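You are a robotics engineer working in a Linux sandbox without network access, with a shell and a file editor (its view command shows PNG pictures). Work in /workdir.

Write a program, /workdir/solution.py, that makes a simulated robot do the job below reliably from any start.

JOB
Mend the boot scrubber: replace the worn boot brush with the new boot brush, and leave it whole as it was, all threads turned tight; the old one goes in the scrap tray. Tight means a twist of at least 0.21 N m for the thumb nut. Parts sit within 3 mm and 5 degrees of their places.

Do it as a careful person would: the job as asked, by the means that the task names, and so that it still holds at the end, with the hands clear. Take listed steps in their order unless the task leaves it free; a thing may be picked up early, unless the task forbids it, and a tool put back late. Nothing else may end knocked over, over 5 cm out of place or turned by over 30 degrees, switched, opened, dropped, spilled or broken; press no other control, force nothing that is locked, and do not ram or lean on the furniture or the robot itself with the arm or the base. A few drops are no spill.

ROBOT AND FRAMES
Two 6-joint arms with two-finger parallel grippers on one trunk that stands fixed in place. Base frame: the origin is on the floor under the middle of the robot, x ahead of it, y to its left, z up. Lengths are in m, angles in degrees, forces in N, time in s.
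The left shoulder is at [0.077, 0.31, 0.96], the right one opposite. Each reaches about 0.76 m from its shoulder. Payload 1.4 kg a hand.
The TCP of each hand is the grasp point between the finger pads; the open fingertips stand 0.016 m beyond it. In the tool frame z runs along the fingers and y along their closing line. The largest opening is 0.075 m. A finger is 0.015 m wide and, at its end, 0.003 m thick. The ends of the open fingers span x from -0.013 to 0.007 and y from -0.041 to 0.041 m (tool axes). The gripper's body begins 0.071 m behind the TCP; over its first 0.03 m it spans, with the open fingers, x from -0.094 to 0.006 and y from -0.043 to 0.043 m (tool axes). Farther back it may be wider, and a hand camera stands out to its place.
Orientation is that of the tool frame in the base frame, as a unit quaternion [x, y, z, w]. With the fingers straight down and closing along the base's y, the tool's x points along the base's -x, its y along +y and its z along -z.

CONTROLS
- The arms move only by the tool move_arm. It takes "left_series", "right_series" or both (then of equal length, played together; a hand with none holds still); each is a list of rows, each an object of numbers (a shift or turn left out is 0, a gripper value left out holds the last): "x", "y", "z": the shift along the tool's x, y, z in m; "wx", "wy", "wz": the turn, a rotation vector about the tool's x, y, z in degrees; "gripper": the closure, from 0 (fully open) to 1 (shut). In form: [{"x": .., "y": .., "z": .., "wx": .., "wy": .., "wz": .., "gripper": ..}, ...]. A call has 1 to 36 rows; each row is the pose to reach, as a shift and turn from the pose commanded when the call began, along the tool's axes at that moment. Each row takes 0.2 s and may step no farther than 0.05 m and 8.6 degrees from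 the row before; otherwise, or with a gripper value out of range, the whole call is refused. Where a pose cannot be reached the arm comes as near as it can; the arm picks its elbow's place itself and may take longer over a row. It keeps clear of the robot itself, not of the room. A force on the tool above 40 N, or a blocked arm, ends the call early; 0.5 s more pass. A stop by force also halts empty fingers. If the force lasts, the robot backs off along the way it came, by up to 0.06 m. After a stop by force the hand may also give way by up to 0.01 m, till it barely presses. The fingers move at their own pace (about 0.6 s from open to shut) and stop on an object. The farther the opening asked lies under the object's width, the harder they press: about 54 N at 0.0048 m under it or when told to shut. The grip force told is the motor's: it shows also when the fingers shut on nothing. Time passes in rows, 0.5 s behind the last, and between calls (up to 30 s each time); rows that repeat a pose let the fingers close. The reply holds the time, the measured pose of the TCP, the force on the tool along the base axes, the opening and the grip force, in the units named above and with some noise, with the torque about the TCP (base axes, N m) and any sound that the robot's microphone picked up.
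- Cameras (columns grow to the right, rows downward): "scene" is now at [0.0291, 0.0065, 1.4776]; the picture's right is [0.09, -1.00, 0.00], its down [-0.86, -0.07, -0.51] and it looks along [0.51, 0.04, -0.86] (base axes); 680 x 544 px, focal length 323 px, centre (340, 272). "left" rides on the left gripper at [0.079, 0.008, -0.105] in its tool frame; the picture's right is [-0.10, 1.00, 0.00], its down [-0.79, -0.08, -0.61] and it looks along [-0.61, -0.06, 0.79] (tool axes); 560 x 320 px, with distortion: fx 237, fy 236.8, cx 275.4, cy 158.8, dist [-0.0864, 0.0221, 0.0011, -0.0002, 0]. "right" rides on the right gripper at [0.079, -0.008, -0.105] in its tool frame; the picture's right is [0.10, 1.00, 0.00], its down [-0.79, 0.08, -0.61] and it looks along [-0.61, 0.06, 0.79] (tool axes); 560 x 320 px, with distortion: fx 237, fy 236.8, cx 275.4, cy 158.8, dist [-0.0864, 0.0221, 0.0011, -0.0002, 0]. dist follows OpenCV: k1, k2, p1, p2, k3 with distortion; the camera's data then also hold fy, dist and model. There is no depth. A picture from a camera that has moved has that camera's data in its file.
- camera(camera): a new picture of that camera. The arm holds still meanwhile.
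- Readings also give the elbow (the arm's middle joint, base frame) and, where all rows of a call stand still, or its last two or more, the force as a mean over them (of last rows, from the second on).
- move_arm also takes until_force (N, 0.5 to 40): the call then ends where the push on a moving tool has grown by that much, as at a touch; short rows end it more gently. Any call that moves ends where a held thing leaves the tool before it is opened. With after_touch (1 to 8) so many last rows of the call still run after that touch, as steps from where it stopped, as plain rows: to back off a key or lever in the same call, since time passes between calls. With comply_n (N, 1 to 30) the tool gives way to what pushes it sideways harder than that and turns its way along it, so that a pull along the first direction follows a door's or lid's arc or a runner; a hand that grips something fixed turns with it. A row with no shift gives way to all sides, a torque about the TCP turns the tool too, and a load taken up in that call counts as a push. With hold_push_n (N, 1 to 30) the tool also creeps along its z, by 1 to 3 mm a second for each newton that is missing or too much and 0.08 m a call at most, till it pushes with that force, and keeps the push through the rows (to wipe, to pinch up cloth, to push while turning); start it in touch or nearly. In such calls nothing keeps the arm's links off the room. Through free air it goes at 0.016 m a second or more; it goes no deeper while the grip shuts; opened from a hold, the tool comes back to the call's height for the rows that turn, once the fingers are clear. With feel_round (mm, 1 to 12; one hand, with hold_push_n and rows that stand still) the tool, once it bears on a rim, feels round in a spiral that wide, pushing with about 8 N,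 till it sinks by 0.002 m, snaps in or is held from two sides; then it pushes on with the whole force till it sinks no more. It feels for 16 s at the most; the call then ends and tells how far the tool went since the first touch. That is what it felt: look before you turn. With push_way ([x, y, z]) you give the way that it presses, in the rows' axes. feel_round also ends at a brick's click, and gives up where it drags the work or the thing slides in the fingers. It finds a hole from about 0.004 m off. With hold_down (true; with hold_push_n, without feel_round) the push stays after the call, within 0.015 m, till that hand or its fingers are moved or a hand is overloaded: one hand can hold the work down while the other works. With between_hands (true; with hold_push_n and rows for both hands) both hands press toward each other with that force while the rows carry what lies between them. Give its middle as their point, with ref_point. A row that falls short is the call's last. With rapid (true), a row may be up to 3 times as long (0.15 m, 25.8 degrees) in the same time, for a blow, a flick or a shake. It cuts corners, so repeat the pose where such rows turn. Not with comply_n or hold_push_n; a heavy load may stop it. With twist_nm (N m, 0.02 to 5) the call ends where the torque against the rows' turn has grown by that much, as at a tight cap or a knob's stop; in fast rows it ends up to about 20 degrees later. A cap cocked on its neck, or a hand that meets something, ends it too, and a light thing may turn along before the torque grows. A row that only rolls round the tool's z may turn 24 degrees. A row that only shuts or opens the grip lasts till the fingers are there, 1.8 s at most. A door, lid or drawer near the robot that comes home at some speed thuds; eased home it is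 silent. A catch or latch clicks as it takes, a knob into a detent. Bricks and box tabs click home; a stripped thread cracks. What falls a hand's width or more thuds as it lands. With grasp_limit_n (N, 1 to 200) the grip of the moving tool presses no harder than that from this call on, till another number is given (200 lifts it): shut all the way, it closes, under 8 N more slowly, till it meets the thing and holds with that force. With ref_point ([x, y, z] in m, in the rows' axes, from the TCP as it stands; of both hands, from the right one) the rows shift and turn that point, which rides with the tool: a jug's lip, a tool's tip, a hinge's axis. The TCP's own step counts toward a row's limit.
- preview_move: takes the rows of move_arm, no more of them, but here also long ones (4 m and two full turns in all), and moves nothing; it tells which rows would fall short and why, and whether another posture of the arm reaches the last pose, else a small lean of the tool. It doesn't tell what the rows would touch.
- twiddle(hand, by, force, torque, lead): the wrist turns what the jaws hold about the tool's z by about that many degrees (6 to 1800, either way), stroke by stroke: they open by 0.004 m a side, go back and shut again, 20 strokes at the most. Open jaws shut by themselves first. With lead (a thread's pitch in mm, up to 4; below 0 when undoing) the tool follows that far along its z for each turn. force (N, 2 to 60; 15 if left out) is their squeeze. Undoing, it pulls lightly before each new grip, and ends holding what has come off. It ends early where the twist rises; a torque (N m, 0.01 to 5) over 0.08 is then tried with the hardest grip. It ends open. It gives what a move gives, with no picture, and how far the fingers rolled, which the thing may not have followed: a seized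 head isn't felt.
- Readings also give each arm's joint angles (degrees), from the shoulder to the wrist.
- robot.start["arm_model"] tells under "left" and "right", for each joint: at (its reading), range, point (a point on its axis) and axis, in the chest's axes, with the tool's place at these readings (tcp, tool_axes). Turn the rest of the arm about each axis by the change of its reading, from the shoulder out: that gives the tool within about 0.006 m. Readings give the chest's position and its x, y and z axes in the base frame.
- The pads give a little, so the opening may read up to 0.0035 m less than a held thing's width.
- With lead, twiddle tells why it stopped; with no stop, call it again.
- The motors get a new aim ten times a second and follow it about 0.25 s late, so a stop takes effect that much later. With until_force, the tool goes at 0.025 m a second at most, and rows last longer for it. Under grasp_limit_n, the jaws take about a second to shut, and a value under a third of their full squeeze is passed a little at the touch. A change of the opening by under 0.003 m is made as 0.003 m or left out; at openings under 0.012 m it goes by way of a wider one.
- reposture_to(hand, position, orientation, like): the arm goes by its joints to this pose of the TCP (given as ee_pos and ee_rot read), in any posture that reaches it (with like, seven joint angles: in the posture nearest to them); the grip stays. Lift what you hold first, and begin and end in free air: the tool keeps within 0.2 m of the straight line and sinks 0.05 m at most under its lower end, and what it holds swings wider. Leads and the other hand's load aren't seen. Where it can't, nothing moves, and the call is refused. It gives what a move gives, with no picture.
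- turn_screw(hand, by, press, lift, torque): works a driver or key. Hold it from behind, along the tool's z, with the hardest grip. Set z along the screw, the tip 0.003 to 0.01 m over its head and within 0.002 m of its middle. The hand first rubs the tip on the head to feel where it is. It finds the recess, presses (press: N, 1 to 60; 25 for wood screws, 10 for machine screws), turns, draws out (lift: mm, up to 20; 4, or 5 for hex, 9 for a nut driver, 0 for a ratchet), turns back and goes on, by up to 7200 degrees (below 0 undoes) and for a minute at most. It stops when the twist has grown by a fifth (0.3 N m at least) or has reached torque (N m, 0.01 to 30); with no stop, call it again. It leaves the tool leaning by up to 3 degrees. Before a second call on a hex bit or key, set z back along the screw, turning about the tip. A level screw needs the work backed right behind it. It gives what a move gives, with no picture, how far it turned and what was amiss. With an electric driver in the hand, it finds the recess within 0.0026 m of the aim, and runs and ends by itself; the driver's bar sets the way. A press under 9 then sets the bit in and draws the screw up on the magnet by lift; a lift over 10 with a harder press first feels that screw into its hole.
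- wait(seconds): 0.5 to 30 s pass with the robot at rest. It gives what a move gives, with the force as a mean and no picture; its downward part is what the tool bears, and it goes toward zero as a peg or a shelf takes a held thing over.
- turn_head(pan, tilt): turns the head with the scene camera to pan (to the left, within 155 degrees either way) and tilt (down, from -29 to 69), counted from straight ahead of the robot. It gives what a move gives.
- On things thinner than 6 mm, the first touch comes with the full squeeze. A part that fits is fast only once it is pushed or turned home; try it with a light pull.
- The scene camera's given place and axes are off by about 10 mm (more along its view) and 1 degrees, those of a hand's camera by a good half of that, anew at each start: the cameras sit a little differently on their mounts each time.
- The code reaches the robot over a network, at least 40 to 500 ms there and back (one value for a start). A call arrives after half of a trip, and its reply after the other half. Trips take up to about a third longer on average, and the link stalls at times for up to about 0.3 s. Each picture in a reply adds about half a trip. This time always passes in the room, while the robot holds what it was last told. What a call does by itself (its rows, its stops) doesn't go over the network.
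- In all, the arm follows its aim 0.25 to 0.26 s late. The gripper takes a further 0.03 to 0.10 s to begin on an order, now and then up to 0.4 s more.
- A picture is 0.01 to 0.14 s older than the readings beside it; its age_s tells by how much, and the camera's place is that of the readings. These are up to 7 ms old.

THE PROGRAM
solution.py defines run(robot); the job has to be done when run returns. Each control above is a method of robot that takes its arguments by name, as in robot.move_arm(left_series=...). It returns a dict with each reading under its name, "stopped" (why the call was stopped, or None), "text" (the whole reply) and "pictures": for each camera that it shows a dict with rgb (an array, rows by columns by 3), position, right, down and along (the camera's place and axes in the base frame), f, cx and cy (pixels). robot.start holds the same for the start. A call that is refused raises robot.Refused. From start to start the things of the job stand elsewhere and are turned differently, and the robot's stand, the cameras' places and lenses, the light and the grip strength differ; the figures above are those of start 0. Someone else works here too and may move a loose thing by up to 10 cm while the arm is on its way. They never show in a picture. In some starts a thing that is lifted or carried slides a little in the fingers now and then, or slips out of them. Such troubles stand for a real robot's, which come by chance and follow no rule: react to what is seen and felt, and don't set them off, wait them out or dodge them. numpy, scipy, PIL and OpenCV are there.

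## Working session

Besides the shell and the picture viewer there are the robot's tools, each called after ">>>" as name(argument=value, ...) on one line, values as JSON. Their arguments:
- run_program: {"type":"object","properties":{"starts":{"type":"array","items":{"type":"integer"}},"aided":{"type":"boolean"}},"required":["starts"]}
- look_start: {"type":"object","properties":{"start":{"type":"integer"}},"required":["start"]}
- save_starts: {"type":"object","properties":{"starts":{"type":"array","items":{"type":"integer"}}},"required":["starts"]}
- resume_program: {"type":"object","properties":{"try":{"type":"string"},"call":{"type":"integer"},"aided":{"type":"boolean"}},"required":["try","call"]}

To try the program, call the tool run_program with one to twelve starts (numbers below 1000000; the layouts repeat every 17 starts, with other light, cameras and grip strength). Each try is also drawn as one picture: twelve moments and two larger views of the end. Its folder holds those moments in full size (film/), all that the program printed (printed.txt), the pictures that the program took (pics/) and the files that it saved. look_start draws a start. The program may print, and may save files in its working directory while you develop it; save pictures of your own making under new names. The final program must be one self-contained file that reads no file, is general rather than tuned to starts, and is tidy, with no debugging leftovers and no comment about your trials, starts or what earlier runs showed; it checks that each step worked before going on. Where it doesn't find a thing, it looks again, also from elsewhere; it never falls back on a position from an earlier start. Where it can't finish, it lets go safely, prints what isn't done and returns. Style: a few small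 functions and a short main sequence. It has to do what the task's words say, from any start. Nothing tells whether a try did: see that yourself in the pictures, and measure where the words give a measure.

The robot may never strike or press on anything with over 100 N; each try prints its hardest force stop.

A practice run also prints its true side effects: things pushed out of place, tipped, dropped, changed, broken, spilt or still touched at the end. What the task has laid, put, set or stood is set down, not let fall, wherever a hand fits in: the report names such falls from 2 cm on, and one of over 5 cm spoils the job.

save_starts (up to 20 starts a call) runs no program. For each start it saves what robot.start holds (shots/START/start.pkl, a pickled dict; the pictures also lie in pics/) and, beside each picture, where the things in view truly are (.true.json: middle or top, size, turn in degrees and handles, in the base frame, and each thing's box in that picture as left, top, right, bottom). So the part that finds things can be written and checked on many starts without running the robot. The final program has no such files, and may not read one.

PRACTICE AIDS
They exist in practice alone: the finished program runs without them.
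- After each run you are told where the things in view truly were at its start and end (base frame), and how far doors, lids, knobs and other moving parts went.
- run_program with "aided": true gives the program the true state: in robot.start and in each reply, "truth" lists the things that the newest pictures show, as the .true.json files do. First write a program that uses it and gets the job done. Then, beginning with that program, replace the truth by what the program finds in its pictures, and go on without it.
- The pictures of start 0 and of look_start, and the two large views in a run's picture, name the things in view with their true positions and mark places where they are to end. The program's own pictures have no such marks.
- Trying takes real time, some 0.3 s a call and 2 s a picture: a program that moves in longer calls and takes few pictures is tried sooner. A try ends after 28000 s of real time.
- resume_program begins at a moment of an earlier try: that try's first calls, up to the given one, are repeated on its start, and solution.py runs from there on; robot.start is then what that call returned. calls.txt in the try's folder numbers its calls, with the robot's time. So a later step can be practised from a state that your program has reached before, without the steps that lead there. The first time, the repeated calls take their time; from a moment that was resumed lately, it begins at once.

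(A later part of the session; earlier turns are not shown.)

```bash
cd /workdir && cat src/a_geom.py src/b_shapes.py src/c_vision.py
```

```text
from contextlib import suppress
from copy import copy
from functools import cache
from itertools import product

import cv2
import numpy as np
from numpy.linalg import inv, norm
from scipy.optimize import least_squares
from scipy.spatial import ConvexHull
from scipy.spatial.transform import Rotation


class Failed(Exception):
    """A step did not work and cannot be made good."""


class Mishap(Failed):
    """A step did not work; it can be tried again after a new look."""


# ---------------------------------------------------------------- poses (4 x 4 matrices)

def shift(x=0.0, y=0.0, z=0.0):
    pose = np.eye(4)
    pose[:3, 3] = x, y, z
    return pose


def from_vector(v):
    """Pose from a shift and a rotation vector."""
    pose = shift(*v[:3])
    pose[:3, :3] = cv2.Rodrigues(np.array(v[3:], float))[0]
    return pose


def to_vector(pose):
    return np.r_[pose[:3, 3], Rotation.from_matrix(pose[:3, :3]).as_rotvec()]


def turn(x=0.0, y=0.0, z=0.0):
    return from_vector(np.radians([0, 0, 0, x, y, z]))


def from_axes(axes, position):
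    pose = shift(*position)
    pose[:3, :3] = Rotation.from_matrix(np.transpose(axes)).as_matrix()
    return pose


def apply(pose, points):
    return np.asarray(points) @ pose[:3, :3].T + pose[:3, 3]


def yaw_of(pose):
    return np.degrees(np.arctan2(pose[1, 0], pose[0, 0]))


def tilt_of(pose):
    return np.degrees(np.arccos(np.clip(pose[2, 2], -1, 1)))


def level(pose):
    return shift(*pose[:3, 3]) @ turn(z=yaw_of(pose))


def gap(a, b):
    """Distance (m) and angle (degrees) between two poses."""
    v = to_vector(inv(a) @ b)
    return norm(v[:3]), np.degrees(norm(v[3:]))


def between(a, b, t):
    return a @ from_vector(to_vector(inv(a) @ b) * t)


DOWN = turn(y=180)  # fingers down, hand camera on the robot's side


# ---------------------------------------------------------------- shapes of the things (mm)

COLOURS = dict(red=(160, 62, 56), wood=(210, 160, 98), brass=(160, 125, 30), steel=(150, 150, 143),
               black=(55, 54, 54), mud=(75, 62, 48), tan=(105, 82, 52), straw=(185, 145, 45), stalk=(210, 190, 135),
               grey=(135, 137, 140), hand=(85, 85, 87), bench=(82, 90, 74), pale=(190, 190, 185))
OPPONENT = np.array([[1, -1, 0], [0, 1, -1], [0.1, 0.2, 0.1]])  # red-green, yellow-blue, brightness


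class Part:
    """A convex piece of one colour. Only a sharp one has an outline worth fitting."""

    def __init__(self, corners_mm, colour, sharp=True):
        self.corners = np.array(corners_mm, float) / 1000
        self.faces = np.unique(ConvexHull(self.corners).equations.round(7), axis=0)
        self.colour, self.sharp = OPPONENT @ COLOURS[colour], sharp

    def at(self, pose):
        moved = copy(self)
        moved.corners, moved.faces = apply(pose, self.corners), self.faces @ inv(pose)
        return moved


def skin(parts):
    """Points along the edges of the parts, some millimetres apart."""
    sides = [part.corners[corners[:2]] for part in parts for corners in ConvexHull(part.corners).simplices]
    return np.vstack([np.linspace(a, b, int(norm(a - b) / 0.006) + 2) for a, b in sides])


def box(xs, ys, zs, bevel=0.0):
    signs = np.array([[i, j, k] for i in (-1, 1) for j in (-1, 1) for k in (-1, 1)])
    middle, half = np.mean([xs, ys, zs], 1), np.ptp([xs, ys, zs], axis=1) / 2
    ways = np.vstack([np.eye(3), (1 - np.eye(3)) * 0.707]) if bevel else [np.zeros(3)]
    return np.vstack([middle + signs * (half - bevel + bevel * way) for way in ways])


def drum(rings, x=0.0):
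    a = np.linspace(0, 2 * np.pi, 32, endpoint=False)
    return np.vstack([np.c_[x + r * np.cos(a), r * np.sin(a), np.full(32, z)] for r, z in rings])


def hand_parts(opening, side):
    """The fingers and the gripper's body in the tool frame; the two hands mirror each other."""
    waist = [(7.4, 5.9, -12.8), (7.4, 0.3, -12.8), (-27.5, 0.3, -12.8), (-27.5, 3.9, -12.8)]
    tip = waist + [(x, y, 11.7) for x in (7.4, -1) for y in (-0.1, 1.9)] + [(-5.3, -0.1, 15.2)]
    pieces = [(box((-4, 5.9), (-20, 34.8), (-76, -64.2)) - [0, opening * 500, 0]) * [1, -side, 1]]
    for way, shoulder, (x, y, z) in ((side, (7.4, 22.2, -52.4), (4.5, 24.1, -70.1)),
                                     (-side, (7.4, 23.4, -55.5), (7.4, 23.8, -63.2))):
        root = waist + [shoulder, (x, y, z), (x, 5, z), (-58.3, 2.7, -47.1), (-80, 5, z), (-80, y, z)]
        pieces += [(np.array(piece) + [0, opening * 500, 0]) * [1, way, 1] for piece in (tip, root)]
    return [Part(piece, "hand") for piece in pieces] + [Part(box((-90, 1), (-42, 42), (-100, -68)), "hand", False)]


@cache
def hand_skin(opening, side):
    return skin(hand_parts(opening, side) + [Part(box((60, 100), (-28, 28), (-125, -90)), "hand")])  # with the camera


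def base_parts():
    parts = [Part(box((-160, 160), (-100, 100), (4, 18.3), 1.5), "red"),
             Part(box((-140, 140), (-80, 80), (-20, 18)), "bench", False),
             Part(box((-100, 100), (-31, 31), (18, 23.5)), "red", False)]
    for s in (-1, 1):
        parts += [Part(box((-70, 70), (84.4 * s, 98.2 * s), (18, 77.9), 2), "wood"),
                  Part(box((-62, 62), (60 * s, 85 * s), (38, 76)), "black", False),
                  Part(drum([(11, 18), (11, 36.5)], 125 * s), "red"),
                  Part(drum([(4, 36), (4, 55.5), (2.5, 57)], 125 * s), "steel")]
    return parts


def frame_parts():
    end = np.array([(x, s * y, z) for x, y in ((74.7, 30), (137, 30), (145, 22)) for s in (-1, 1) for z in (0, 3)])
    pieces = end, box((-75, 75), (22.3, 30), (0, 3)), box((77, 79.8), (-26.8, 26.8), (3, 23.6))
    holes = [Part(drum([(4.5, 3), (4.5, 3.1)], 125 * s), "black") for s in (-1, 1)]
    return [Part(piece * [s, s, 1], "steel") for piece in pieces for s in (-1, 1)] + holes


def nut_parts(upturned=False):
    """The side mirrors what is around it, so only the upper face has an outline."""
    disc, hub = (0, 10.3) if upturned else (6.7, 0)
    return [Part(drum([(15.5, disc), (15.5, disc + 9.8)]), "brass", False),
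            Part(drum([(15.5, disc + 9.8), (15.2, disc + 10.3)]), "brass"),
            Part(drum([(8.5, hub), (8.5, hub + 6.7)]), "brass", False), Part(drum([(4.2, 17), (4.2, 17.1)]), "black")]


def brush_parts(worn):
    board = box((-95, 95), (-26, 26), (0, 18.3), 1.2)
    if worn:
        return [Part(board, "tan"), Part(box((-69, 69), (-20, 20), (18, 39)), "mud", False)]
    return [Part(board, "wood"), Part(box((-69, 69), (-18.5, 18.5), (18, 43)), "stalk", False),
            Part(box((-69, 69), (-18.5, 18.5), (43, 43.3)), "straw")]


def tray_parts():
    return ([Part(box((-65, 65), (-120, 120), (0, 4)), "grey")]
            + [Part(box((62 * s, 65 * s), (-120, 120), (0, 30)), "grey") for s in (-1, 1)]
            + [Part(box((-65, 65), (117 * s, 120 * s), (0, 30)), "grey") for s in (-1, 1)])


# ---------------------------------------------------------------- fitting shapes to pictures

CELL = 0.003  # the grain of maps of the bench


class View:
    """A picture with its lens and the camera's pose."""

    def __init__(self, picture):
        self.rgb, self.hand = picture["rgb"], []
        self.pose = from_axes([picture[k] for k in ("right", "down", "along")], picture["position"])
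        self.focal = np.array([picture["f"], picture.get("fy", picture["f"])])
        self.centre = np.array([picture["cx"], picture["cy"]])
        self.lens = np.array(picture.get("dist", np.zeros(5)), float)
        self.colour = cv2.GaussianBlur((self.rgb @ OPPONENT.T).astype(np.float32), (0, 0), 0.6)

    def pixels(self, points):
        x, y = np.moveaxis(points[..., :2] / np.maximum(points[..., 2:], 1e-3), -1, 0)
        k1, k2, p1, p2, k3 = self.lens
        r = np.minimum(x * x + y * y, 4)
        g = 1 + r * (k1 + r * (k2 + r * k3))
        return np.stack([x * g + 2 * p1 * x * y + p2 * (r + 2 * x * x),
                         y * g + 2 * p2 * x * y + p1 * (r + 2 * y * y)], -1) * self.focal + self.centre

    def shows(self, points, margin=4):
        uv = self.pixels(points)
        return ((uv > margin) & (uv < np.array(self.rgb.shape[1::-1]) - margin - 1)).all(-1) & (points[..., 2] > 0.02)

    def sample(self, uv):
        return cv2.remap(self.colour, uv.astype(np.float32), None, cv2.INTER_LINEAR, borderMode=cv2.BORDER_REPLICATE)

    def from_above(self, middle, cells):
        """The picture as a map of the plane through middle, so many cells to each side; and what it covers."""
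        x, y = np.mgrid[-cells:cells + 1, -cells:cells + 1][::-1] * CELL
        points = apply(inv(self.pose) @ middle, np.stack([x, y, 0 * x], -1))
        return self.sample(self.pixels(points)), self.shows(points)


def depth_to(part, rays):
    """How far each ray from the origin goes before it enters the part (infinite if it misses)."""
    slope = rays @ part.faces[:, :3].T
    reach = -part.faces[:, 3] / np.where(slope == 0, 1e-12, slope)
    enter, leave = np.where(slope < 0, reach, -np.inf).max(1), np.where(slope >= 0, reach, np.inf).min(1)
    return np.where((enter < leave) & (leave > 0), enter, np.inf)


def outline(part, step):
    """Points on the part's outline as seen from the origin, step radians apart, with outward normals."""
    points, towards = part.corners, -part.faces[np.argmax(part.faces[:, 3]), :3]
    if not part.sharp or (points @ towards).min() <= 0:
        return np.zeros((0, 6))
    flat = points @ np.linalg.svd([towards])[2][1:].T / (points @ towards)[:, None]
    start = points[cv2.convexHull((flat * 1000).astype(np.float32), returnPoints=False)[:, 0]]
    end = np.roll(start, -1, axis=0)
    normals = np.cross(start, end)
    length = norm(normals, axis=1) / norm(start, axis=1) / norm(end, axis=1)
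    ends = np.cumsum(length)
    at = np.arange(step / 2, ends[-1], step)
    k = np.searchsorted(ends, at)
    t = ((ends[k] - at) / length[k])[:, None]
    normals = normals[k] / norm(normals[k], axis=1, keepdims=True)
    return np.c_[start[k] * t + end[k] * (1 - t), -normals * np.sign(normals @ points.mean(0))[:, None]]


def visible_edges(view, parts, others):
    """Outline points that nothing hides, their normals in the picture, and the colours to both sides.

    Where nothing known lies behind a point, it may be the dark bench or something pale."""
    pixel, scene = 1 / view.focal[0], parts + others
    rims = [outline(part, 3 * pixel) for part in parts]
    owner, rims = np.repeat(np.arange(len(parts)), [len(r) for r in rims]), np.vstack(rims)
    seen = view.shows(rims[:, :3])
    points, outward, owner = rims[seen, :3], rims[seen, 3:], owner[seen]
    rays = points / norm(points, axis=1, keepdims=True)
    inside, outside = (np.array([depth_to(part, rays + s * 1.5 * pixel * outward) for part in scene]) for s in (-1, 1))
    colours = np.array([part.colour for part in scene])
    behind = np.array([np.where(np.isfinite(outside.min(0))[:, None], colours[outside.argmin(0)], OPPONENT @ COLOURS[ground])
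                       for ground in ("bench", "pale")])
    keep = ((inside.argmin(0) == owner) & np.isfinite(inside.min(0)) & (outside.min(0) > norm(points, axis=1) - 0.004)
            & (norm(colours[owner] - behind, axis=2).max(0) > 20))
    uv = view.pixels(points)
    normal = (view.pixels(points + 1e-4 * np.cross(outward, rays)) - uv)[:, ::-1] * [1, -1]
    normal *= np.sign(((view.pixels(points + 1e-4 * outward) - uv) * normal).sum(1, keepdims=True))
    return points[keep], normal[keep] / norm(normal[keep], axis=1, keepdims=True), colours[owner[keep]], behind[:, keep]


def match_edges(view, uv, normal, front, behind, reach):
    """Search along each normal for the expected colour step, in light or shade: where it is, and how clear."""
    along = np.arange(-reach - 1, reach + 1.01, 0.5)
    lines = uv[:, None] + along[:, None] * normal[:, None]
    colour = np.mean([view.sample(lines + side * normal[:, None, ::-1] * [1, -1]) for side in (-1.5, 0, 1.5)], 0)
    step = (front - behind)[:, :, None]
    size = np.maximum(norm(step, axis=3, keepdims=True), 20)
    light = np.clip((colour[:, :-4] + colour[:, 4:])[..., 2] / (front + behind)[..., 2:], 0.4, 1.3)
    change = (colour[:, :-4] - colour[:, 4:]) / size
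    like = (change * step / size).sum(3)
    unlike = np.sqrt(np.maximum((change ** 2).sum(3) - like ** 2, 0))
    left, middle, right, along = like[..., :-2], like[..., 1:-1], like[..., 2:], along[3:-3]
    score = np.minimum((like - unlike / 2) / light, 0.35)[..., 1:-1] * (1 - 0.4 * (along / reach) ** 2)
    score = np.where((middle >= left) & (middle > right), score, -1)
    best = score.max(2).argmax(0), np.arange(len(uv)), score.max(0).argmax(1)
    fine = (left - right)[best] / np.minimum((left + right - 2 * middle)[best], -1e-6) / 4
    return uv + (along[best[2]] + np.clip(fine, -0.5, 0.5))[:, None] * normal, np.clip((score[best] - 0.06) / 0.15, 0, 1)


def fit_outline(view, parts, guess, spread, others=(), reach=12):
    """Pose of the parts in the camera's frame, near guess, and the share of their outline that was found.

    spread is the doubt about guess, in mm and degrees along the parts' own axes."""
    DEBUG("input", view, parts, guess, spread, others, reach)
    prior = np.diag(np.r_[np.array(spread[:3]) / 1000, np.radians(spread[3:])] ** -2.0)
    pose, nudges = guess, [from_vector(e) for e in np.eye(6) * 1e-5]
    for reach in np.r_[np.geomspace(reach, 4, 3 + int(reach / 5)), 4]:
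        points, normal, front, behind = visible_edges(view, [part.at(pose) for part in parts], list(others))
        if len(points) < 10:
            return guess, 0.0
        found, clear = match_edges(view, view.pixels(points), normal, front, behind, reach)
        local, blur = apply(inv(pose), points), np.maximum(0.6, 0.0004 * view.focal[0] / points[:, 2])

        def misses(at):
            return ((view.pixels(apply(at, local)) - found) * normal).sum(1)

        for scale in np.maximum(blur, reach / np.array([[2], [4], [6], [8]])):
            miss = misses(pose)
            slope = np.array([misses(pose @ nudge) - miss for nudge in nudges]) * 1e5
            weighted = slope * clear / (scale ** 2 + miss ** 2) / 4
            pull = weighted @ miss + prior @ to_vector(inv(guess) @ pose)
            pose = pose @ from_vector(-np.linalg.solve(weighted @ slope.T + prior, pull))
    DEBUG("fit", view, view.pixels(apply(pose, local)), (clear > 0.2) & (abs(misses(pose)) < 2 * blur))
    return pose, np.mean((clear > 0.2) & (abs(misses(pose)) < 2 * blur))


def plan_of(parts):
    """A map of the parts with a rim of bare bench."""
    half = (abs(np.vstack([part.corners for part in parts])[:, :2]).max(0) / CELL).astype(int) + 4
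    plan = np.full((*(2 * half[::-1] + 1), 3), OPPONENT @ COLOURS["bench"], np.float32)
    for part in sorted(parts, key=lambda part: part.corners[:, 2].max()):
        rim = cv2.convexHull(np.int32(np.round(part.corners[:, :2] / CELL + half)))
        cv2.fillConvexPoly(plan, rim, part.colour.tolist())
    return cv2.GaussianBlur(plan, (0, 0), 1)


def likely_places(view, parts, middle, radius, count=6):
    """Level poses within radius of middle where the picture is most like the parts, the best first."""
    plan, height = plan_of(parts), np.mean([part.corners[:, 2].max() for part in parts])
    contrast, found = np.sum((plan - plan.mean((0, 1))) ** 2), []
    for yaw in range(0, 180 if plan.shape[0] != plan.shape[1] else 1, 6):
        seen = view.from_above(middle @ turn(z=yaw) @ shift(z=height), int(radius / CELL) + max(plan.shape) // 2)[0]
        likeness, strength = (cv2.matchTemplate(seen, plan, way) for way in (cv2.TM_CCOEFF_NORMED, cv2.TM_CCOEFF))
        score = likeness * np.clip(strength / contrast / 0.25, 0, 1)
        for cell in np.argwhere((score == cv2.dilate(score, np.ones((9, 9)))) & (score > 0.2)):
            x, y = (cell - np.array(score.shape) // 2)[::-1] * CELL
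            if np.hypot(x, y) < radius:
                found.append((score[tuple(cell)], middle @ turn(z=yaw) @ shift(x, y)))
    places = []
    for score, pose in sorted(found, key=lambda f: -f[0]):
        if len(places) < count and all(gap(pose, other)[0] > 0.025 for _, other in places):
            places.append((score, pose))
    return places


def bare_bench(view, middle, cells):
    """A map of how far each spot of the plain green bench top is from anything else."""
    seen, covered = view.from_above(middle, cells)
    rgb = seen @ inv(OPPONENT).T / np.percentile(view.rgb, 88, axis=(0, 1))
    tone = cv2.GaussianBlur(np.log(np.maximum(rgb, 0.01)), (0, 0), 1.5)
    green = covered & (tone @ [-0.5, 1, -0.5] > 0.06)
    rough = cv2.morphologyEx(tone.mean(2), cv2.MORPH_GRADIENT, np.ones((3, 3))) > 0.13
    bare = green & ~rough & (abs(tone - np.median(tone[green], 0)).max(2) < 0.4)
    return cv2.distanceTransform(cv2.medianBlur(np.uint8(bare), 5), cv2.DIST_L2, 5) * CELL
```

```bash
cd /workdir && cat src/d_arm.py src/e_world.py
```

```text
# ---------------------------------------------------------------- the arms

JOINTS = [0, 1, 3, 4, 5, 6]  # the third of the seven readings is a blank
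STICKING = np.radians([0.21, 0.68, 0.4, 0.34, 0.3, 0.29])  # how far a moving joint trails its command
SPARE_BEND = np.radians([0, 0, 27, 0, 0, 0])  # a straighter elbow leaves no reach in hand
FULL_OPENING, ROW_TIME = 0.075, 0.2


class Arm:
    """One arm. Poses are true tool poses: the joint readings corrected by what its camera has shown."""

    def __init__(self, robot, name):
        self.robot, self.name, self.side = robot, name, 1 if name == "left" else -1
        model, chest = robot.start["arm_model"][name], np.array(robot.start["chest position"])
        self.zero, self.range = np.radians(model["at"])[JOINTS], np.radians(model["range"])[JOINTS]
        self.points, self.axes = np.array(model["point"])[JOINTS] + chest, np.array(model["axis"])[JOINTS]
        self.axes /= norm(self.axes, axis=1, keepdims=True)
        self.tool = from_axes(model["tool_axes"], model["tcp"] + chest)
        self.offsets = np.zeros(6)
        self.read(robot.start)
        self.aim, self.closure, self.load, self.grasp = self.joints, 0.0, None, None
        self.drag, self.sag, self.learning = np.zeros(6), np.zeros(6), 1.0
        self.mount = inv(self.forward(self.joints)[0]) @ View(robot.start["pictures"][name]).pose

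    @property
    def limits(self):
        """The joints' limits hold for the readings as well as for the true angles."""
        return self.range - np.c_[np.minimum(self.offsets, 0), np.maximum(self.offsets, 0)]

    def forward(self, joints):
        """Tool pose and Jacobian."""
        pose, axes, points = np.eye(4), [], []
        for axis, point, angle in zip(self.axes, self.points, joints - self.zero):
            axes.append(pose[:3, :3] @ axis)
            points.append(apply(pose, point))
            pose = pose @ from_vector(np.r_[point, axis * angle]) @ shift(*-point)
        pose = pose @ self.tool
        return pose, np.c_[np.cross(axes, pose[:3, 3] - points), axes].T

    def inverse(self, goal, joints):
        """Joint angles for a tool pose, limits aside, or None if the arm is too short."""
        for _ in range(25):
            pose, jacobian = self.forward(joints)
            miss = np.r_[goal[:3, 3] - pose[:3, 3], cv2.Rodrigues(goal[:3, :3] @ pose[:3, :3].T)[0][:, 0]]
            if abs(miss).max() < 1e-5:
                return joints
            step = np.linalg.solve(jacobian.T @ jacobian + 1e-6 * np.eye(6), jacobian.T @ miss)
            joints = joints + step * min(1, 0.5 / abs(step).max())
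        return None

    def bearing(self, pose):
        return np.degrees(np.arctan2(*(pose[:2, 3] - self.points[0, :2])[::-1]))

    def roll(self, pose):
        """How far a tool pose is turned from the arm's own direction."""
        return (yaw_of(pose @ DOWN) - self.bearing(pose) + 180) % 360 - 180

    def solve(self, goal):
        """The joint readings at which the tool is truly at goal, or None."""
        azimuth, roll = np.radians([self.bearing(goal), self.roll(goal)])
        joints = self.inverse(goal, np.array([azimuth * self.axes[0, 2], 0.6, 1.2, 1.1, np.pi / 2, roll * self.side]))
        return None if joints is None else joints - self.offsets

    def slack(self, *goals):
        """Degrees left to the nearest joint limit over these poses; negative if one is out of reach."""
        worst = np.inf
        for goal in goals:
            joints = self.solve(goal)
            if joints is None:
                return -90.0
            worst = min(worst, *(joints - self.limits[:, 0] - SPARE_BEND), *(self.limits[:, 1] - joints))
        return np.degrees(worst)

    def eased(self, goal, tips=range(0, 11, 2), margin=0):
        """The pose tipped outward by the first of these angles that brings it within reach, else by the best."""
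        pivot, tried = shift(*goal[:3, 3]) @ turn(z=self.bearing(goal)), []
        for tip in tips:
            pose = pivot @ turn(y=-tip) @ inv(pivot) @ goal
            tried.append((self.slack(pose), pose))
            if tried[-1][0] > margin:
                break
        return max(tried, key=lambda t: t[0])[1]

    def reaches(self, goal, margin):
        """Whether a pose is so many degrees inside the joints' limits; a margin below 0 allows that much tipping."""
        return self.slack(self.eased(goal, range(0, 1 - margin, 2)) if margin < 0 else goal) > max(margin, 0)

    def read(self, reply):
        self.reply, self.opening = reply, reply[self.name + "_gripper_width"]
        self.force, self.twist = np.array(reply[self.name + "_ft_force"]), reply[self.name + "_ft_torque"][2]
        told = from_axes(Rotation.from_quat(reply[self.name + "_ee_rot"]).as_matrix().T, reply[self.name + "_ee_pos"])
        rough = np.radians(reply[self.name + "_joint angles"])[JOINTS]
        fine = self.inverse(told, rough)
        self.joints = rough if fine is None else rough + np.clip(fine - rough, -0.005, 0.005)

    @property
    def pose(self):
        return self.forward(self.joints + self.offsets)[0]

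    def send(self, aims, closures, **options):
        """Play joint commands as the rows of one call."""
        start, rows = inv(self.forward(self.aim)[0]), []
        for aim, closure in zip(aims, closures):
            v = to_vector(start @ self.forward(aim)[0])
            rows.append(dict(zip(("x", "y", "z", "wx", "wy", "wz", "gripper"),
                                 np.r_[v[:3], np.degrees(v[3:]), closure].tolist())))
        self.read(self.robot.move_arm(**{self.name + "_series": rows}, **options))
        self.aim, self.closure = aims[-1], closures[-1]
        whole = not self.reply["stopped"] and "out of reach" not in self.reply["text"]
        if not whole or "hold_push_n" in options:
            self.aim, self.drag, self.sag, self.learning = self.joints, np.zeros(6), np.zeros(6), 1.0
        DEBUG("move", self, options, len(rows))
        return whole

    def play(self, path, closures=None, touching=False, **options):
        """Follow joint postures, aiming past each by what friction and load hold back. True if nothing stopped it."""
        rows, at = [(self.aim, self.closure)], self.joints
        longest, widest = (0.05, 25) if options.get("rapid") else (0.048, 8.4)
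        for joints, closure in zip(path, closures or [self.closure] * len(path)):
            last, moves = rows[-1][0], abs(joints - at) > 0.001
            self.drag, at = np.where(moves, np.sign(joints - at) * STICKING, self.drag), np.where(moves, joints, at)
            aim = np.where(moves, at + self.drag + self.sag, last)
            aim = np.clip(aim, self.limits[:, 0] + 0.006, self.limits[:, 1] - 0.006)
            distance, angle = gap(self.forward(last)[0], self.forward(aim)[0])
            count = int(max(distance / longest, angle / widest) * 1.03) + 1
            rows += [(last + (aim - last) * (k + 1) / count, closure) for k in range(count)]
        whole = all(self.send(*zip(*rows[k:k + 36]), **options) for k in range(1, len(rows), 36))
        if whole and not touching:
            self.sag = self.sag + self.learning * (self.aim - self.drag - self.sag - self.joints)
            self.learning = 0.6
        return whole

    def postures(self, poses):
        path = [self.solve(self.eased(pose)) for pose in poses]
        if any(joints is None for joints in path):
            raise Mishap("a place is out of reach")
        return path

    def travel(self, *goals):
        """Go by the joints through these poses."""
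        path = [self.joints]
        for joints in self.postures(goals):
            poses = [self.forward(path[-1] + (joints - path[-1]) * t)[0] for t in np.linspace(0, 1, 5)]
            count = int(max(max(d / 0.035, a / 14) for d, a in map(gap, poses, poses[1:])) * 4) + 1
            path += list(np.linspace(path[-1], joints, count + 1)[1:])
        return self.play(path[1:], rapid=True)

    def line(self, *goals, speed=0.08, **options):
        """Move the tool in straight lines through these poses."""
        poses = [self.pose]
        for goal in goals:
            start, (distance, angle) = poses[-1], gap(poses[-1], goal)
            count = int(max(distance / speed / ROW_TIME, angle / 6)) + 1
            poses += [between(start, goal, (k + 1) / count) for k in range(count)]
        return self.play(self.postures(poses[1:]), **options)

    def settle(self, goal, within=0.001):
        """Creep up on goal till the readings say that the tool is there."""
        sag, before = self.sag, self.pose
        for attempt in range(5):
            distance, angle = gap(self.pose, goal)
            if attempt > 1 and distance > 0.002: DEBUG("settle", attempt, round(distance * 1000, 1))
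            if distance < within and angle < 0.7:
                return
            if attempt > 1 and distance > 0.006 and gap(self.pose, before)[0] < 0.0015:
                self.sag = sag
                self.relax()
                raise Mishap(f"the {self.name} hand met something")
            before = self.pose
            self.line(goal, goal, goal, speed=max(0.02, distance * 1.5))

    def relax(self):
        """Stop pressing on whatever the tool touches."""
        self.drag = np.zeros(6)
        self.send([self.joints + self.sag], [self.closure])

    def grip(self, opening):
        """Open the fingers so far, or shut them hard; returns the opening reached."""
        self.send([self.aim], [1 - opening / FULL_OPENING])
        self.learning = 1.0
        return self.opening

    def snap(self):
        view = View(self.robot.camera(camera=self.name)["pictures"][self.name])
        view.pose = self.pose @ self.mount
        if self.load:
            self.load.pose = self.pose @ inv(self.grasp)
        view.hand = [part.at(inv(self.mount)) for part in hand_parts(self.opening, self.side)]
        return view


# ---------------------------------------------------------------- what is known of the bench

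BENCH = 0.78
WORK_AREA = shift(0.42, 0.1, BENCH) @ turn(z=180)
PLATE_TOP, BRUSH_SEAT, FRAME_SEAT, NUT_SEAT = 0.0183, 0.019, 0.037, 0.040
STUD_SPAN, PITCH, THREAD_LENGTH = 0.125, 0.00125, 0.0075
# doubt about a pose, in mm and degrees along and about the thing's own axes
ROUGHLY, RESTING = (15, 15, 8, 2, 2, 5), (15, 15, 4, 2, 2, 5)
CLOSELY, IN_HAND = (4, 4, 3, 1, 1, 1.5), (4, 0.7, 2, 0.3, 4, 0.7)


class Thing:
    """Something on the bench; its origin is the middle of its foot.

    It is gripped across its width, at the height hold and at one of the offsets along it, the first if possible."""

    def __init__(self, name, parts, width=0.0, hold=0.0, offsets=(0,), turns=(0, 180)):
        self.name, self.parts, self.skin = name, parts, skin(parts)
        self.width, self.hold, self.offsets, self.turns = width, hold, offsets, turns
        self.opening, self.size = min(width + 0.018, FULL_OPENING), self.skin.max()
        self.pose, self.host, self.seated, self.mishaps = shift(x=-5), None, False, 0


class Place:
    """Where a thing is to go: on a host, or on the bench. It goes in by depth; a snug place is felt for."""

    def __init__(self, host, offset, depth=0.0, snug=False):
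        self.host, self.offset, self.depth, self.snug = host, offset, depth, snug

    @property
    def pose(self):
        return self.host.pose @ self.offset if self.host else self.offset

    def turned(self, angle):
        return Place(self.host, self.offset @ turn(z=angle), self.depth, self.snug)


class World:
    def __init__(self, robot):
        self.robot, self.head_error, self.bare = robot, np.eye(4), None
        self.arms = Arm(robot, "left"), Arm(robot, "right")
        self.base, self.tray = Thing("scrubber", base_parts()), Thing("scrap tray", tray_parts())
        self.frame = Thing("scraper frame", frame_parts(), 0.06, 0.003, (-0.012, 0.0))
        self.worn = Thing("worn brush", brush_parts(True), 0.052, 0.0172, (0.0, -0.02, 0.02, -0.04, 0.04, -0.06, 0.06))
        self.new = Thing("new brush", brush_parts(False), 0.052, 0.0155, (-0.035, -0.05, -0.02, 0.0))
        self.nuts = [Thing(side + " nut", nut_parts(), 0.031, 0.0115, turns=range(0, 360, 20))
                     for side in ("left", "right")]
        self.things = [self.base, self.tray, self.frame, self.worn, self.new] + self.nuts
        self.seats = {self.frame: shift(z=FRAME_SEAT), self.worn: shift(z=BRUSH_SEAT),
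                      self.nuts[0]: shift(-STUD_SPAN, 0, NUT_SEAT), self.nuts[1]: shift(STUD_SPAN, 0, NUT_SEAT)}
        for thing, seat in self.seats.items():
            thing.pose, thing.host, thing.seated = self.base.pose @ seat, self.base, True

    def group(self, thing):
        return [other for other in self.things if other is thing or other.host is thing]

    def move(self, thing, pose):
        """Note a new pose of a thing; what rests on it goes along."""
        change = pose @ inv(thing.pose)
        for other in self.group(thing):
            other.pose = change @ other.pose

    def shape(self, things, origin):
        return [part.at(inv(origin) @ thing.pose) for thing in things for part in thing.parts]

    def besides(self, thing):
        return [other for other in self.things if other not in self.group(thing)]

    def room(self, points, thing):
        """How far the points are from all other things; negative inside one."""
        return min((points @ part.faces[:, :3].T + part.faces[:, 3]).max(1).min()
                   for part in self.shape(self.besides(thing), np.eye(4)))

    def match(self, view, thing, guess, spread, reach):
        seen, share = fit_outline(view, self.shape(self.group(thing), thing.pose), inv(view.pose) @ guess, spread,
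                                  self.shape(self.besides(thing), view.pose) + view.hand, reach)
        DEBUG("look", thing.name, round(share, 2), to_vector(inv(guess) @ view.pose @ seen) * ([1000] * 3 + [57.3] * 3))
        return view.pose @ seen, share

    def fit(self, view, thing, spread, reach, least=0.45):
        """Correct a thing's pose from a picture. False if less than that share of its outline is seen there."""
        pose, share = self.match(view, thing, thing.pose, spread, reach)
        if share > least:
            self.move(thing, pose)
        return share > least

    def may_lie(self, thing, pose, doubt):
        """Whether a thing could rest at this pose: on something, in nothing, and not where its twin is."""
        room = self.room(apply(pose, thing.skin), thing)
        twins = [other for other in self.besides(thing) if other.width == thing.width != 0]
        return (-doubt < room and min(room, pose[2, 3] - BENCH - 0.01) < doubt
                and all(gap(pose, twin.pose)[0] > 0.025 for twin in twins))

    def search(self, view, thing, middle, radius, least=1.15):
        """Look for a thing all round middle, on the bench or on other things. False if it isn't seen.

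        A place scores up to 1 for its colours and 1 for its outline, and needs the least score given."""
        parts, found = self.shape(self.group(thing), thing.pose), []
        pose, share = self.match(view, thing, thing.pose, RESTING, 16)
        if share > 0.7 and self.may_lie(thing, pose, 0.007):
            found.append((0.6 + share, pose))
        for height in (0, PLATE_TOP, NUT_SEAT, 0.06) if thing.width else (0,):
            plane = shift(*middle[:2, 3], BENCH + height) @ turn(z=yaw_of(middle))
            for likeness, guess in likely_places(view, parts, plane, radius):
                if self.may_lie(thing, guess, 0.012):
                    pose, share = self.match(view, thing, guess, RESTING, 10)
                    if share > 0.45 and likeness + share > least and self.may_lie(thing, pose, 0.007):
                        found.append((likeness + share, pose))
                    DEBUG("cand", height, round(likeness, 2), round(share, 2), pose[:3, 3] * 1000)
        if found:
            self.move(thing, max(found, key=lambda f: f[0])[1])
        return bool(found)
```

```bash
cd /workdir && cat src/g_calibrate.py src/h_carry.py
```

```text
# ---------------------------------------------------------------- looking about

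PAD = shift(-0.0025, 0, 0.008)  # the spot on the finger pads that takes hold
CRUISE = BENCH + 0.125  # an empty hand travels at this height


def hand_at(place, yaw=0.0, lean=0.0):
    """Tool pose with the pads at a place: turned to yaw, then leaning about the closing line, camera side down."""
    return shift(*place[:3, 3]) @ turn(z=yaw) @ turn(y=-lean) @ DOWN @ inv(PAD)


def at_height(pose, z):
    return shift(z=z - pose[2, 3]) @ pose


def aloft(arm, pose, z=CRUISE):
    return arm.eased(at_height(pose, z), range(0, 50, 5), 4)


def rise(arm, z=CRUISE):
    if arm.pose[2, 3] < z - 0.01:
        arm.line(*[aloft(arm, arm.pose, step) for step in np.linspace(arm.pose[2, 3], z, 5)[1:]], speed=0.15)


def go_home(arm, y=0.32):
    goal = hand_at(shift(0.26, y * arm.side, 1.02))
    if gap(arm.pose, goal)[0] > 0.04:
        rise(arm)
        arm.travel(goal)


def take_turn(world, arm):
    """Get the other arm out of this one's way, and this one up from the bench."""
    for other in world.arms:
        if other is not arm and other.pose[1, 3] * other.side < 0.4:
            go_home(other)
    rise(arm)


def hand_view(world, place, z, roll):
    """A picture of a place by the nearer hand, which stands back from it at that height."""
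    arm = world.arms[int(place[1, 3] < 0)]
    yaw = arm.bearing(place) + roll
    take_turn(world, arm)
    arm.travel(aloft(arm, hand_at(shift(*place[:3, 3]) @ turn(z=yaw) @ shift(-0.07), yaw, 5), z))
    return arm.snap()


def head_view(world, pan=12):
    for arm in world.arms:
        go_home(arm, 0.6 if arm.side > 0 else 0.38)
    world.robot.turn_head(pan=pan, tilt=56)
    view = View(world.robot.camera(camera="scene")["pictures"]["scene"])
    view.pose = world.head_error @ view.pose
    return view


def find(world, thing):
    """Search for a thing with the nearer hand's camera and the head's, from one side after another."""
    known = thing.pose[0, 3] > 0
    middle = thing.pose if known else WORK_AREA
    for roll, pan, least in ((0, 12, 1.25), (50, -10, 1.15), (-50, 35, 1.0)):
        if (known or roll) and world.search(hand_view(world, middle, CRUISE + 0.06, roll), thing, middle, 0.2, least):
            return
        if world.search(head_view(world, pan), thing, WORK_AREA, 0.55, least):
            return
    raise Failed(f"the {thing.name} is nowhere to be seen")


def look(world, arm, thing, spread, reach, least=0.45):
    """Correct the poses of a thing's host and of the thing by the hand's camera. False if it isn't seen."""
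    view = arm.snap()
    if thing.host and world.fit(view, thing.host, spread, reach):
        return thing.seated or world.fit(view, thing, CLOSELY, 10, least)
    return not thing.seated and world.fit(view, thing, spread, reach, least)


def map_bench(world):
    world.bare = bare_bench(head_view(world), WORK_AREA, 200)


def free_places(world, thing):
    """Places on the bare bench for a thing, roomy ones to its front left first."""
    cells, found, near = len(world.bare) // 2, [], shift(-0.2, 0.2) @ thing.pose
    spots = np.argwhere(world.bare[::3, ::3] > 0.04)[:, ::-1] * 3
    for angle in range(0, 180, 15):
        footprint = np.unique(np.int32(apply(turn(z=angle), thing.skin)[:, :2] / CELL), axis=0)
        x, y = np.clip(spots[:, None] + footprint, 0, 2 * cells).T
        margins, offsets = world.bare[y, x].min(0), (spots - cells) * CELL
        costs = norm(offsets - (inv(WORK_AREA) @ near)[:2, 3], axis=1) - 5 * np.minimum(margins, 0.04)
        while (margins > 0.015).any():
            best = np.argmin(np.where(margins > 0.015, costs, np.inf))
            found.append((costs[best], WORK_AREA @ shift(*offsets[best]) @ turn(z=angle)))
            margins[norm(offsets - offsets[best], axis=1) < 0.06] = 0
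    return (Place(None, pose) for _, pose in sorted(found, key=lambda f: f[0])
            if world.room(apply(pose, thing.skin), thing) > 0.01)


# ---------------------------------------------------------------- getting to know the arms

def find_camera_mount(arm):
    """Where the hand camera truly sits, from how it sees its own fingers in front of the wall."""
    rise(arm, 1.0)
    go_home(arm)
    for lean in (80, 95, 65):
        arm.travel(hand_at(shift(0.40, 0.3 * arm.side, 1.15), 0, lean))
        view = arm.snap()
        fits = [fit_outline(view, hand_parts(arm.opening, arm.side), shift(x, y) @ inv(arm.mount),
                            (8, 8, 8, 0.5, 0.5, 0.5), reach=24)
                for x, y in product((-0.009, 0, 0.009), repeat=2)]
        seen, share = max(fits, key=lambda fit: fit[1])
        seen, share = fit_outline(view, hand_parts(arm.opening, arm.side), seen, (5, 5, 5, 0.3, 0.3, 0.3))
        DEBUG("mount", share, to_vector(inv(arm.mount) @ inv(seen)) * 1000)
        if share > 0.75:
            arm.mount = inv(seen)
            return
    raise Failed(f"the {arm.name} hand's camera does not show its fingers")


def fit_joint_offsets(world, guess, sightings):
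    """What the arms' joint readings are off by, and where the scrubber stands, so that all sightings agree."""
    def misses(x):
        offsets = dict(zip(world.arms, x[6:].reshape(2, 6)))
        gaps = [to_vector(inv(arm.forward(joints + offsets[arm])[0] @ seen) @ guess @ from_vector(x[:6]))
                for arm, joints, seen in sightings]
        return np.r_[np.ravel(gaps / np.repeat([.001, .004], 3)), x / ([.015, .015, .002, .001, .001] + [.03] * 13)]

    best = least_squares(misses, np.zeros(18), loss="soft_l1").x
    world.move(world.base, guess @ from_vector(best[:6]))
    for arm, offsets in zip(world.arms, best[6:].reshape(2, 6)):
        arm.offsets = offsets
    DEBUG("cal", np.degrees(best[6:]), world.base.pose[:3, 3] * 1000, yaw_of(world.base.pose), np.abs(misses(best)[:-18]).max())


def find_joint_offsets(world):
    """Look at the scrubber with each hand from several postures."""
    base, guess, sightings = world.base, at_height(level(world.base.pose), BENCH), []
    for arm in world.arms:
        go_home(arm)
        take_turn(world, arm)
        count = 0
        for u, v, z, lean, roll in ((.08, -.06, .16, 15, 0), (.16, -.02, .14, 15, -50), (.04, -.02, .14, 5, 45),
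                                    (.10, -.03, .14, 35, 25), (.125, 0, .11, 10, -25)):
            spot = guess @ shift(-u * arm.side, v)
            arm.travel(aloft(arm, hand_at(spot, arm.bearing(spot) + roll * arm.side, lean), BENCH + z))
            view = arm.snap()
            tries = [world.match(view, base, base.pose @ shift(x, y), (20, 20, 20, 6, 6, 6), 24)
                     for x, y in product((0,) if count else (-0.03, 0, 0.03), repeat=2)]
            pose, share = max(tries, key=lambda t: t[1])
            if share > 0.6:
                sightings.append((arm, arm.joints, inv(arm.pose) @ pose))
                fit_joint_offsets(world, guess, sightings)
                count += 1
        if count < 3:
            raise Failed(f"the {arm.name} hand's camera does not find the scrubber")


def get_ready(world):
    for arm in world.arms:
        find_camera_mount(arm)
    find(world, world.base)
    seen = world.base.pose
    find_joint_offsets(world)
    world.head_error = world.base.pose @ inv(seen)
    for thing in (world.new, world.tray, world.tray):  # the second look at the tray is a close one
        find(world, thing)
        DEBUG("found", thing.name, thing.pose[:3, 3] * 1000, yaw_of(thing.pose))
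    map_bench(world)


# ---------------------------------------------------------------- picking up and putting down

def holds(arm, thing):
    return abs(arm.opening - thing.width) < 0.004


def carry(arm, *goals, **options):
    """Move the hand with its load in straight lines."""
    if not arm.line(*goals, **options) or not holds(arm, arm.load):
        raise Mishap(f"the {arm.load.name} slipped or met something")


def way_between(world, thing, start, end):
    """Poses that lift a thing over the scrubber and take it across, turning it mostly on the open side."""
    height = 0.066 if thing in world.nuts and gap(start, end)[0] < 0.1 else 0.088
    outward = gap(end, world.base.pose)[0] > gap(start, world.base.pose)[0]
    turned = [between(start, end, t * t if outward else t * (2 - t)) for t in np.linspace(0, 1, 7)]
    return [shift(*(xy - pose[:2, 3])) @ at_height(pose, BENCH + height)
            for xy, pose in zip(np.linspace(start[:2, 3], end[:2, 3], 7), turned)]


def fits_hand(world, arm, thing, pose, margin):
    """Whether the arm reaches this tool pose and has room there to open its fingers."""
    points = apply(pose, hand_skin(thing.opening, arm.side))
    return arm.reaches(pose, margin) and world.room(points, thing) > (0.002 if margin > 0 else -0.002)


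def route(world, arm, thing, starts, grasp, place, margin):
    """The easiest of the start poses and turn of the place between which the arm can carry a thing; or None."""
    def effort(start, end):
        return gap(start, end.pose)[1] + abs(arm.roll(start @ grasp)) + abs(arm.roll(end.pose @ grasp))

    ends = [end for end in map(place.turned, thing.turns) if starts and fits_hand(world, arm, thing, end.pose @ grasp, margin)]
    for start, end in sorted(product(starts, ends), key=lambda pair: effort(*pair)):
        swing = np.radians(gap(start, end.pose)[1]) * thing.size
        way = (pose @ grasp for pose in way_between(world, thing, start, end.pose))
        if swing < 0.3 and all(arm.reaches(pose, margin if margin > 0 else -10) for pose in way):
            return start, end
    return None


def plan(world, thing, place, margins=(12, 4, 0, -4)):
    """An arm, a grasp (the tool's pose in the thing's frame) and the thing's pose to go with it; or None."""
    def effort(arm, lean, offset, margin):
        far = arm.side * (thing.pose[1, 3] + place.pose[1, 3])
        return abs(lean - 3) + 700 * abs(offset - thing.offsets[0]) + {12: 0, 4: 12, 0: 60, -4: 120}[margin] - 50 * far

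    ways = product(world.arms, range(-25, 41, 5), thing.offsets, margins)
    for arm, lean, offset, margin in sorted(ways, key=lambda way: effort(*way)):
        grasp = hand_at(shift(offset, 0, thing.hold), 0, lean)
        starts = [thing.pose @ turn(z=angle) for angle in thing.turns]
        starts = [start for start in starts if fits_hand(world, arm, thing, start @ grasp, margin)]
        found = route(world, arm, thing, starts, grasp, place, margin)
        if found:
            DEBUG("plan", thing.name, arm.name, lean, offset, arm.roll(found[0] @ grasp), arm.roll(found[1].pose @ grasp))
            return arm, grasp, found[0]
    return None


def take(arm, thing):
    """Note that the shut fingers hold the thing; they have centred it and turned it square."""
    if not holds(arm, thing):
        raise Mishap(f"the fingers missed the {thing.name}")
    grasp = inv(thing.pose) @ arm.pose
    (x, y), skew = (grasp @ PAD)[:2, 3], np.degrees(np.arctan2(grasp[0, 1], grasp[1, 1]))
    arm.load, arm.grasp = thing, shift(x) @ turn(z=skew) @ shift(-x, -y) @ grasp
    thing.host, thing.seated = None, False


def viewpoint(thing, grasp, height):
    """A tool pose over the grasp, drawn back so that the hand's camera shows the thing's near end."""
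    return shift(z=height) @ thing.pose @ shift(-4 * height * thing.size) @ grasp


def pick(world, thing, place):
    """Grip a thing in a way that lets it be put in its place; returns the arm."""
    way = plan(world, thing, place)
    if not way:
        raise Mishap(f"neither arm can bring the {thing.name} to its place")
    arm, grasp, thing.pose = way
    take_turn(world, arm)
    arm.grip(thing.opening)
    arm.travel(aloft(arm, viewpoint(thing, grasp, 0.1)))
    least = max(0.45, 0.78 - 0.15 * thing.mishaps)
    if not look(world, arm, thing, ROUGHLY, 24, least):
        raise Mishap(f"the {thing.name} is not where it was")
    arm.line(viewpoint(thing, grasp, 0.035))
    if not look(world, arm, thing, CLOSELY, 12, least):
        raise Mishap(f"the {thing.name} has moved")
    arm.settle(shift(z=0.014) @ thing.pose @ grasp, 0.0015)
    arm.line(thing.pose @ grasp, speed=0.03, touching=True)
    while arm.grip(0) > thing.width + 0.008 and gap(arm.pose, thing.pose @ grasp)[0] < 0.006:  # shut on a rim under it
        arm.grip(thing.opening)
        arm.settle(shift(z=0.004) @ arm.pose, 0.0015)
    take(arm, thing)
    return arm


def circle(arm, goal, radius):
    """Press toward goal while going round it, rocking a little about the upright."""
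    angles = np.linspace(0, 4 * np.pi, 17)
    sizes = radius * np.minimum(1, 1.7 * np.sin(angles / 4))
    carry(arm, *[shift(*(goal[:3, 3] + [r * np.cos(a), r * np.sin(a), 0])) @ turn(z=300 * r * np.sin(1.5 * a))
                 @ shift(*-goal[:3, 3]) @ goal for a, r in zip(angles, sizes)], touching=True)


def lower(arm, goal):
    """Go down through goal till the load is held up and pressed on lightly; returns how far above goal that is."""
    aim = left = arm.pose[2, 3] - goal[2, 3]
    while left - aim < 0.007:
        aim -= 0.005
        carry(arm, shift(z=aim) @ goal, shift(z=aim) @ goal, speed=0.03, touching=True)
        left = arm.pose[2, 3] - goal[2, 3]
        DEBUG("lower", round(aim * 1000, 1), (arm.pose[:3, 3] - goal[:3, 3]) * 1000)
    return left


def look_at_load(world, arm, view):
    """Correct the grasp by how the load lies in the fingers."""
    if any(world.fit(view, arm.load, IN_HAND, reach) for reach in (12, 30)):
        arm.grasp = inv(arm.load.pose) @ arm.pose


def line_up(world, arm, place, height):
    """Hold the load so high over its place, by a picture that shows both."""
    arm.settle(shift(z=height) @ place.pose @ arm.grasp, 0.0015)
    view = arm.snap()
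    if place.host:
        world.fit(view, place.host, CLOSELY, 8)
    look_at_load(world, arm, view)


def way_on(world, arm, place):
    """The turn of the place to which the arm can take its load; or None."""
    routes = (route(world, arm, arm.load, [arm.pose @ inv(arm.grasp)], arm.grasp, place, margin) for margin in (4, 0, -6))
    return next((found[1] for found in routes if found), None)


def carry_over(world, arm, place):
    """Lift the load and carry it over its place; returns that place, turned to suit the arm."""
    thing = arm.load
    carry(arm, way_between(world, thing, arm.pose @ inv(arm.grasp), place.pose)[0] @ arm.grasp, speed=0.04)
    look_at_load(world, arm, arm.snap())
    for _ in range(3):
        place = way_on(world, arm, place)
        if not place:
            raise Mishap(f"the {thing.name} is held awkwardly")
        way = way_between(world, thing, arm.pose @ inv(arm.grasp), place.pose)
        carry(arm, *[pose @ arm.grasp for pose in way], speed=min(0.16, 0.05 + gap(way[0], way[-1])[0] / 3))
        view, host, before = arm.snap(), place.host, place.pose
        if host and not (world.fit(view, host, ROUGHLY, 20) or world.search(view, host, host.pose, 0.13)):
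            break
        if gap(before, place.pose)[0] < 0.02:
            return place
    raise Mishap(f"the place of the {thing.name} is not to be seen")


def release(arm):
    arm.relax()
    arm.grip(arm.load.opening)
    arm.load = None
    rise(arm)


def insert(world, arm, place):
    """Work the load into a snug place, circling ever wider where it is held up."""
    for _ in range(4):
        for height in (0.016, 0.005):
            line_up(world, arm, place, place.depth + height)
        goal = place.pose @ arm.grasp
        arm.settle(shift(z=place.depth + 0.004) @ goal)
        DEBUG("aligned", (arm.pose[:3, 3] - goal[:3, 3]) * 1000)
        for radius in arm.load.width * np.array([0.1, 0.1, 0.13, 0.16]):
            left = lower(arm, goal)
            circle(arm, shift(z=left - 0.006) @ goal, radius)
            DEBUG("circled", (arm.pose[:3, 3] - goal[:3, 3]) * 1000)
            if left < 0.0045:
                return
        carry(arm, shift(z=place.depth + 0.012) @ goal, speed=0.04)
    raise Mishap(f"the {arm.load.name} does not go into its place")


def put(world, arm, place):
    """Set the load down in its place and see that it lies there."""
    thing, place = arm.load, carry_over(world, arm, place)
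    if place.snug:
        insert(world, arm, place)
    else:
        line_up(world, arm, place, place.depth + 0.016)
        lower(arm, place.pose @ arm.grasp)
    release(arm)
    thing.pose, thing.host = place.pose, place.host
    arm.travel(aloft(arm, viewpoint(thing, arm.grasp, 0.1)))
    seen = look(world, arm, thing, ROUGHLY, 12)
    astray = norm(apply(thing.pose, thing.skin) - apply(place.pose, thing.skin), axis=1).max()
    DEBUG("put", thing.name, seen, round(astray * 1000, 1))
    if not seen or astray > (0.005 + place.depth / 4 if place.snug else 0.025):
        raise Mishap(f"the {thing.name} does not lie in its place")
    if place.snug:
        thing.pose, thing.seated = place.pose, True


def let_go(arm):
    """Lower what the hand may hold onto whatever is under it, and rise."""
    if arm.load:
        with suppress(Mishap):
            lower(arm, arm.pose)
        release(arm)
    elif arm.closure > 0.9:
        arm.grip(FULL_OPENING)
    rise(arm)


def empty_hand(world, arm):
    """After a mishap: put what the hand still holds on a free part of the bench."""
    if arm.load:
        arm.grip(0)
        arm.load.pose = arm.pose @ inv(arm.grasp)
    if arm.load and holds(arm, arm.load):
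        place = next((place for place in free_places(world, arm.load) if way_on(world, arm, place)), None)
        if place:
            put(world, arm, place)
    let_go(arm)


def persist(action, world, thing, host):
    """Do something with a thing on its way to a host; after any mishap, find both and begin again."""
    for thing.mishaps in range(10):
        try:
            if thing.mishaps:
                for arm in world.arms:
                    empty_hand(world, arm)
                find(world, host or world.base)
                if not thing.seated or thing.mishaps > 2:
                    thing.host, thing.seated = None, False
                    find(world, thing)
                    if thing in world.nuts:
                        set_upright(world, thing)
            return action(world, thing)
        except Mishap as mishap:
            print(f"Trying again: {mishap}.")
            DEBUG("MISHAP", mishap)
    raise Failed(f"the {thing.name} is not in its place")


def bring(world, thing, place):
    def move(*_):
        put(world, next((arm for arm in world.arms if arm.load is thing), None) or pick(world, thing, place), place)

    persist(move, world, thing, place.host)


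def set_aside(world, thing):
    map_bench(world)
    ways = product((4, 0, -4), free_places(world, thing))
    place = next((place for margin, place in ways if plan(world, thing, place, [margin])), None)
    if not place:
        raise Failed(f"there is no room for the {thing.name}")
    DEBUG("aside", place.pose[:3, 3], yaw_of(place.pose))
    bring(world, thing, place)
```

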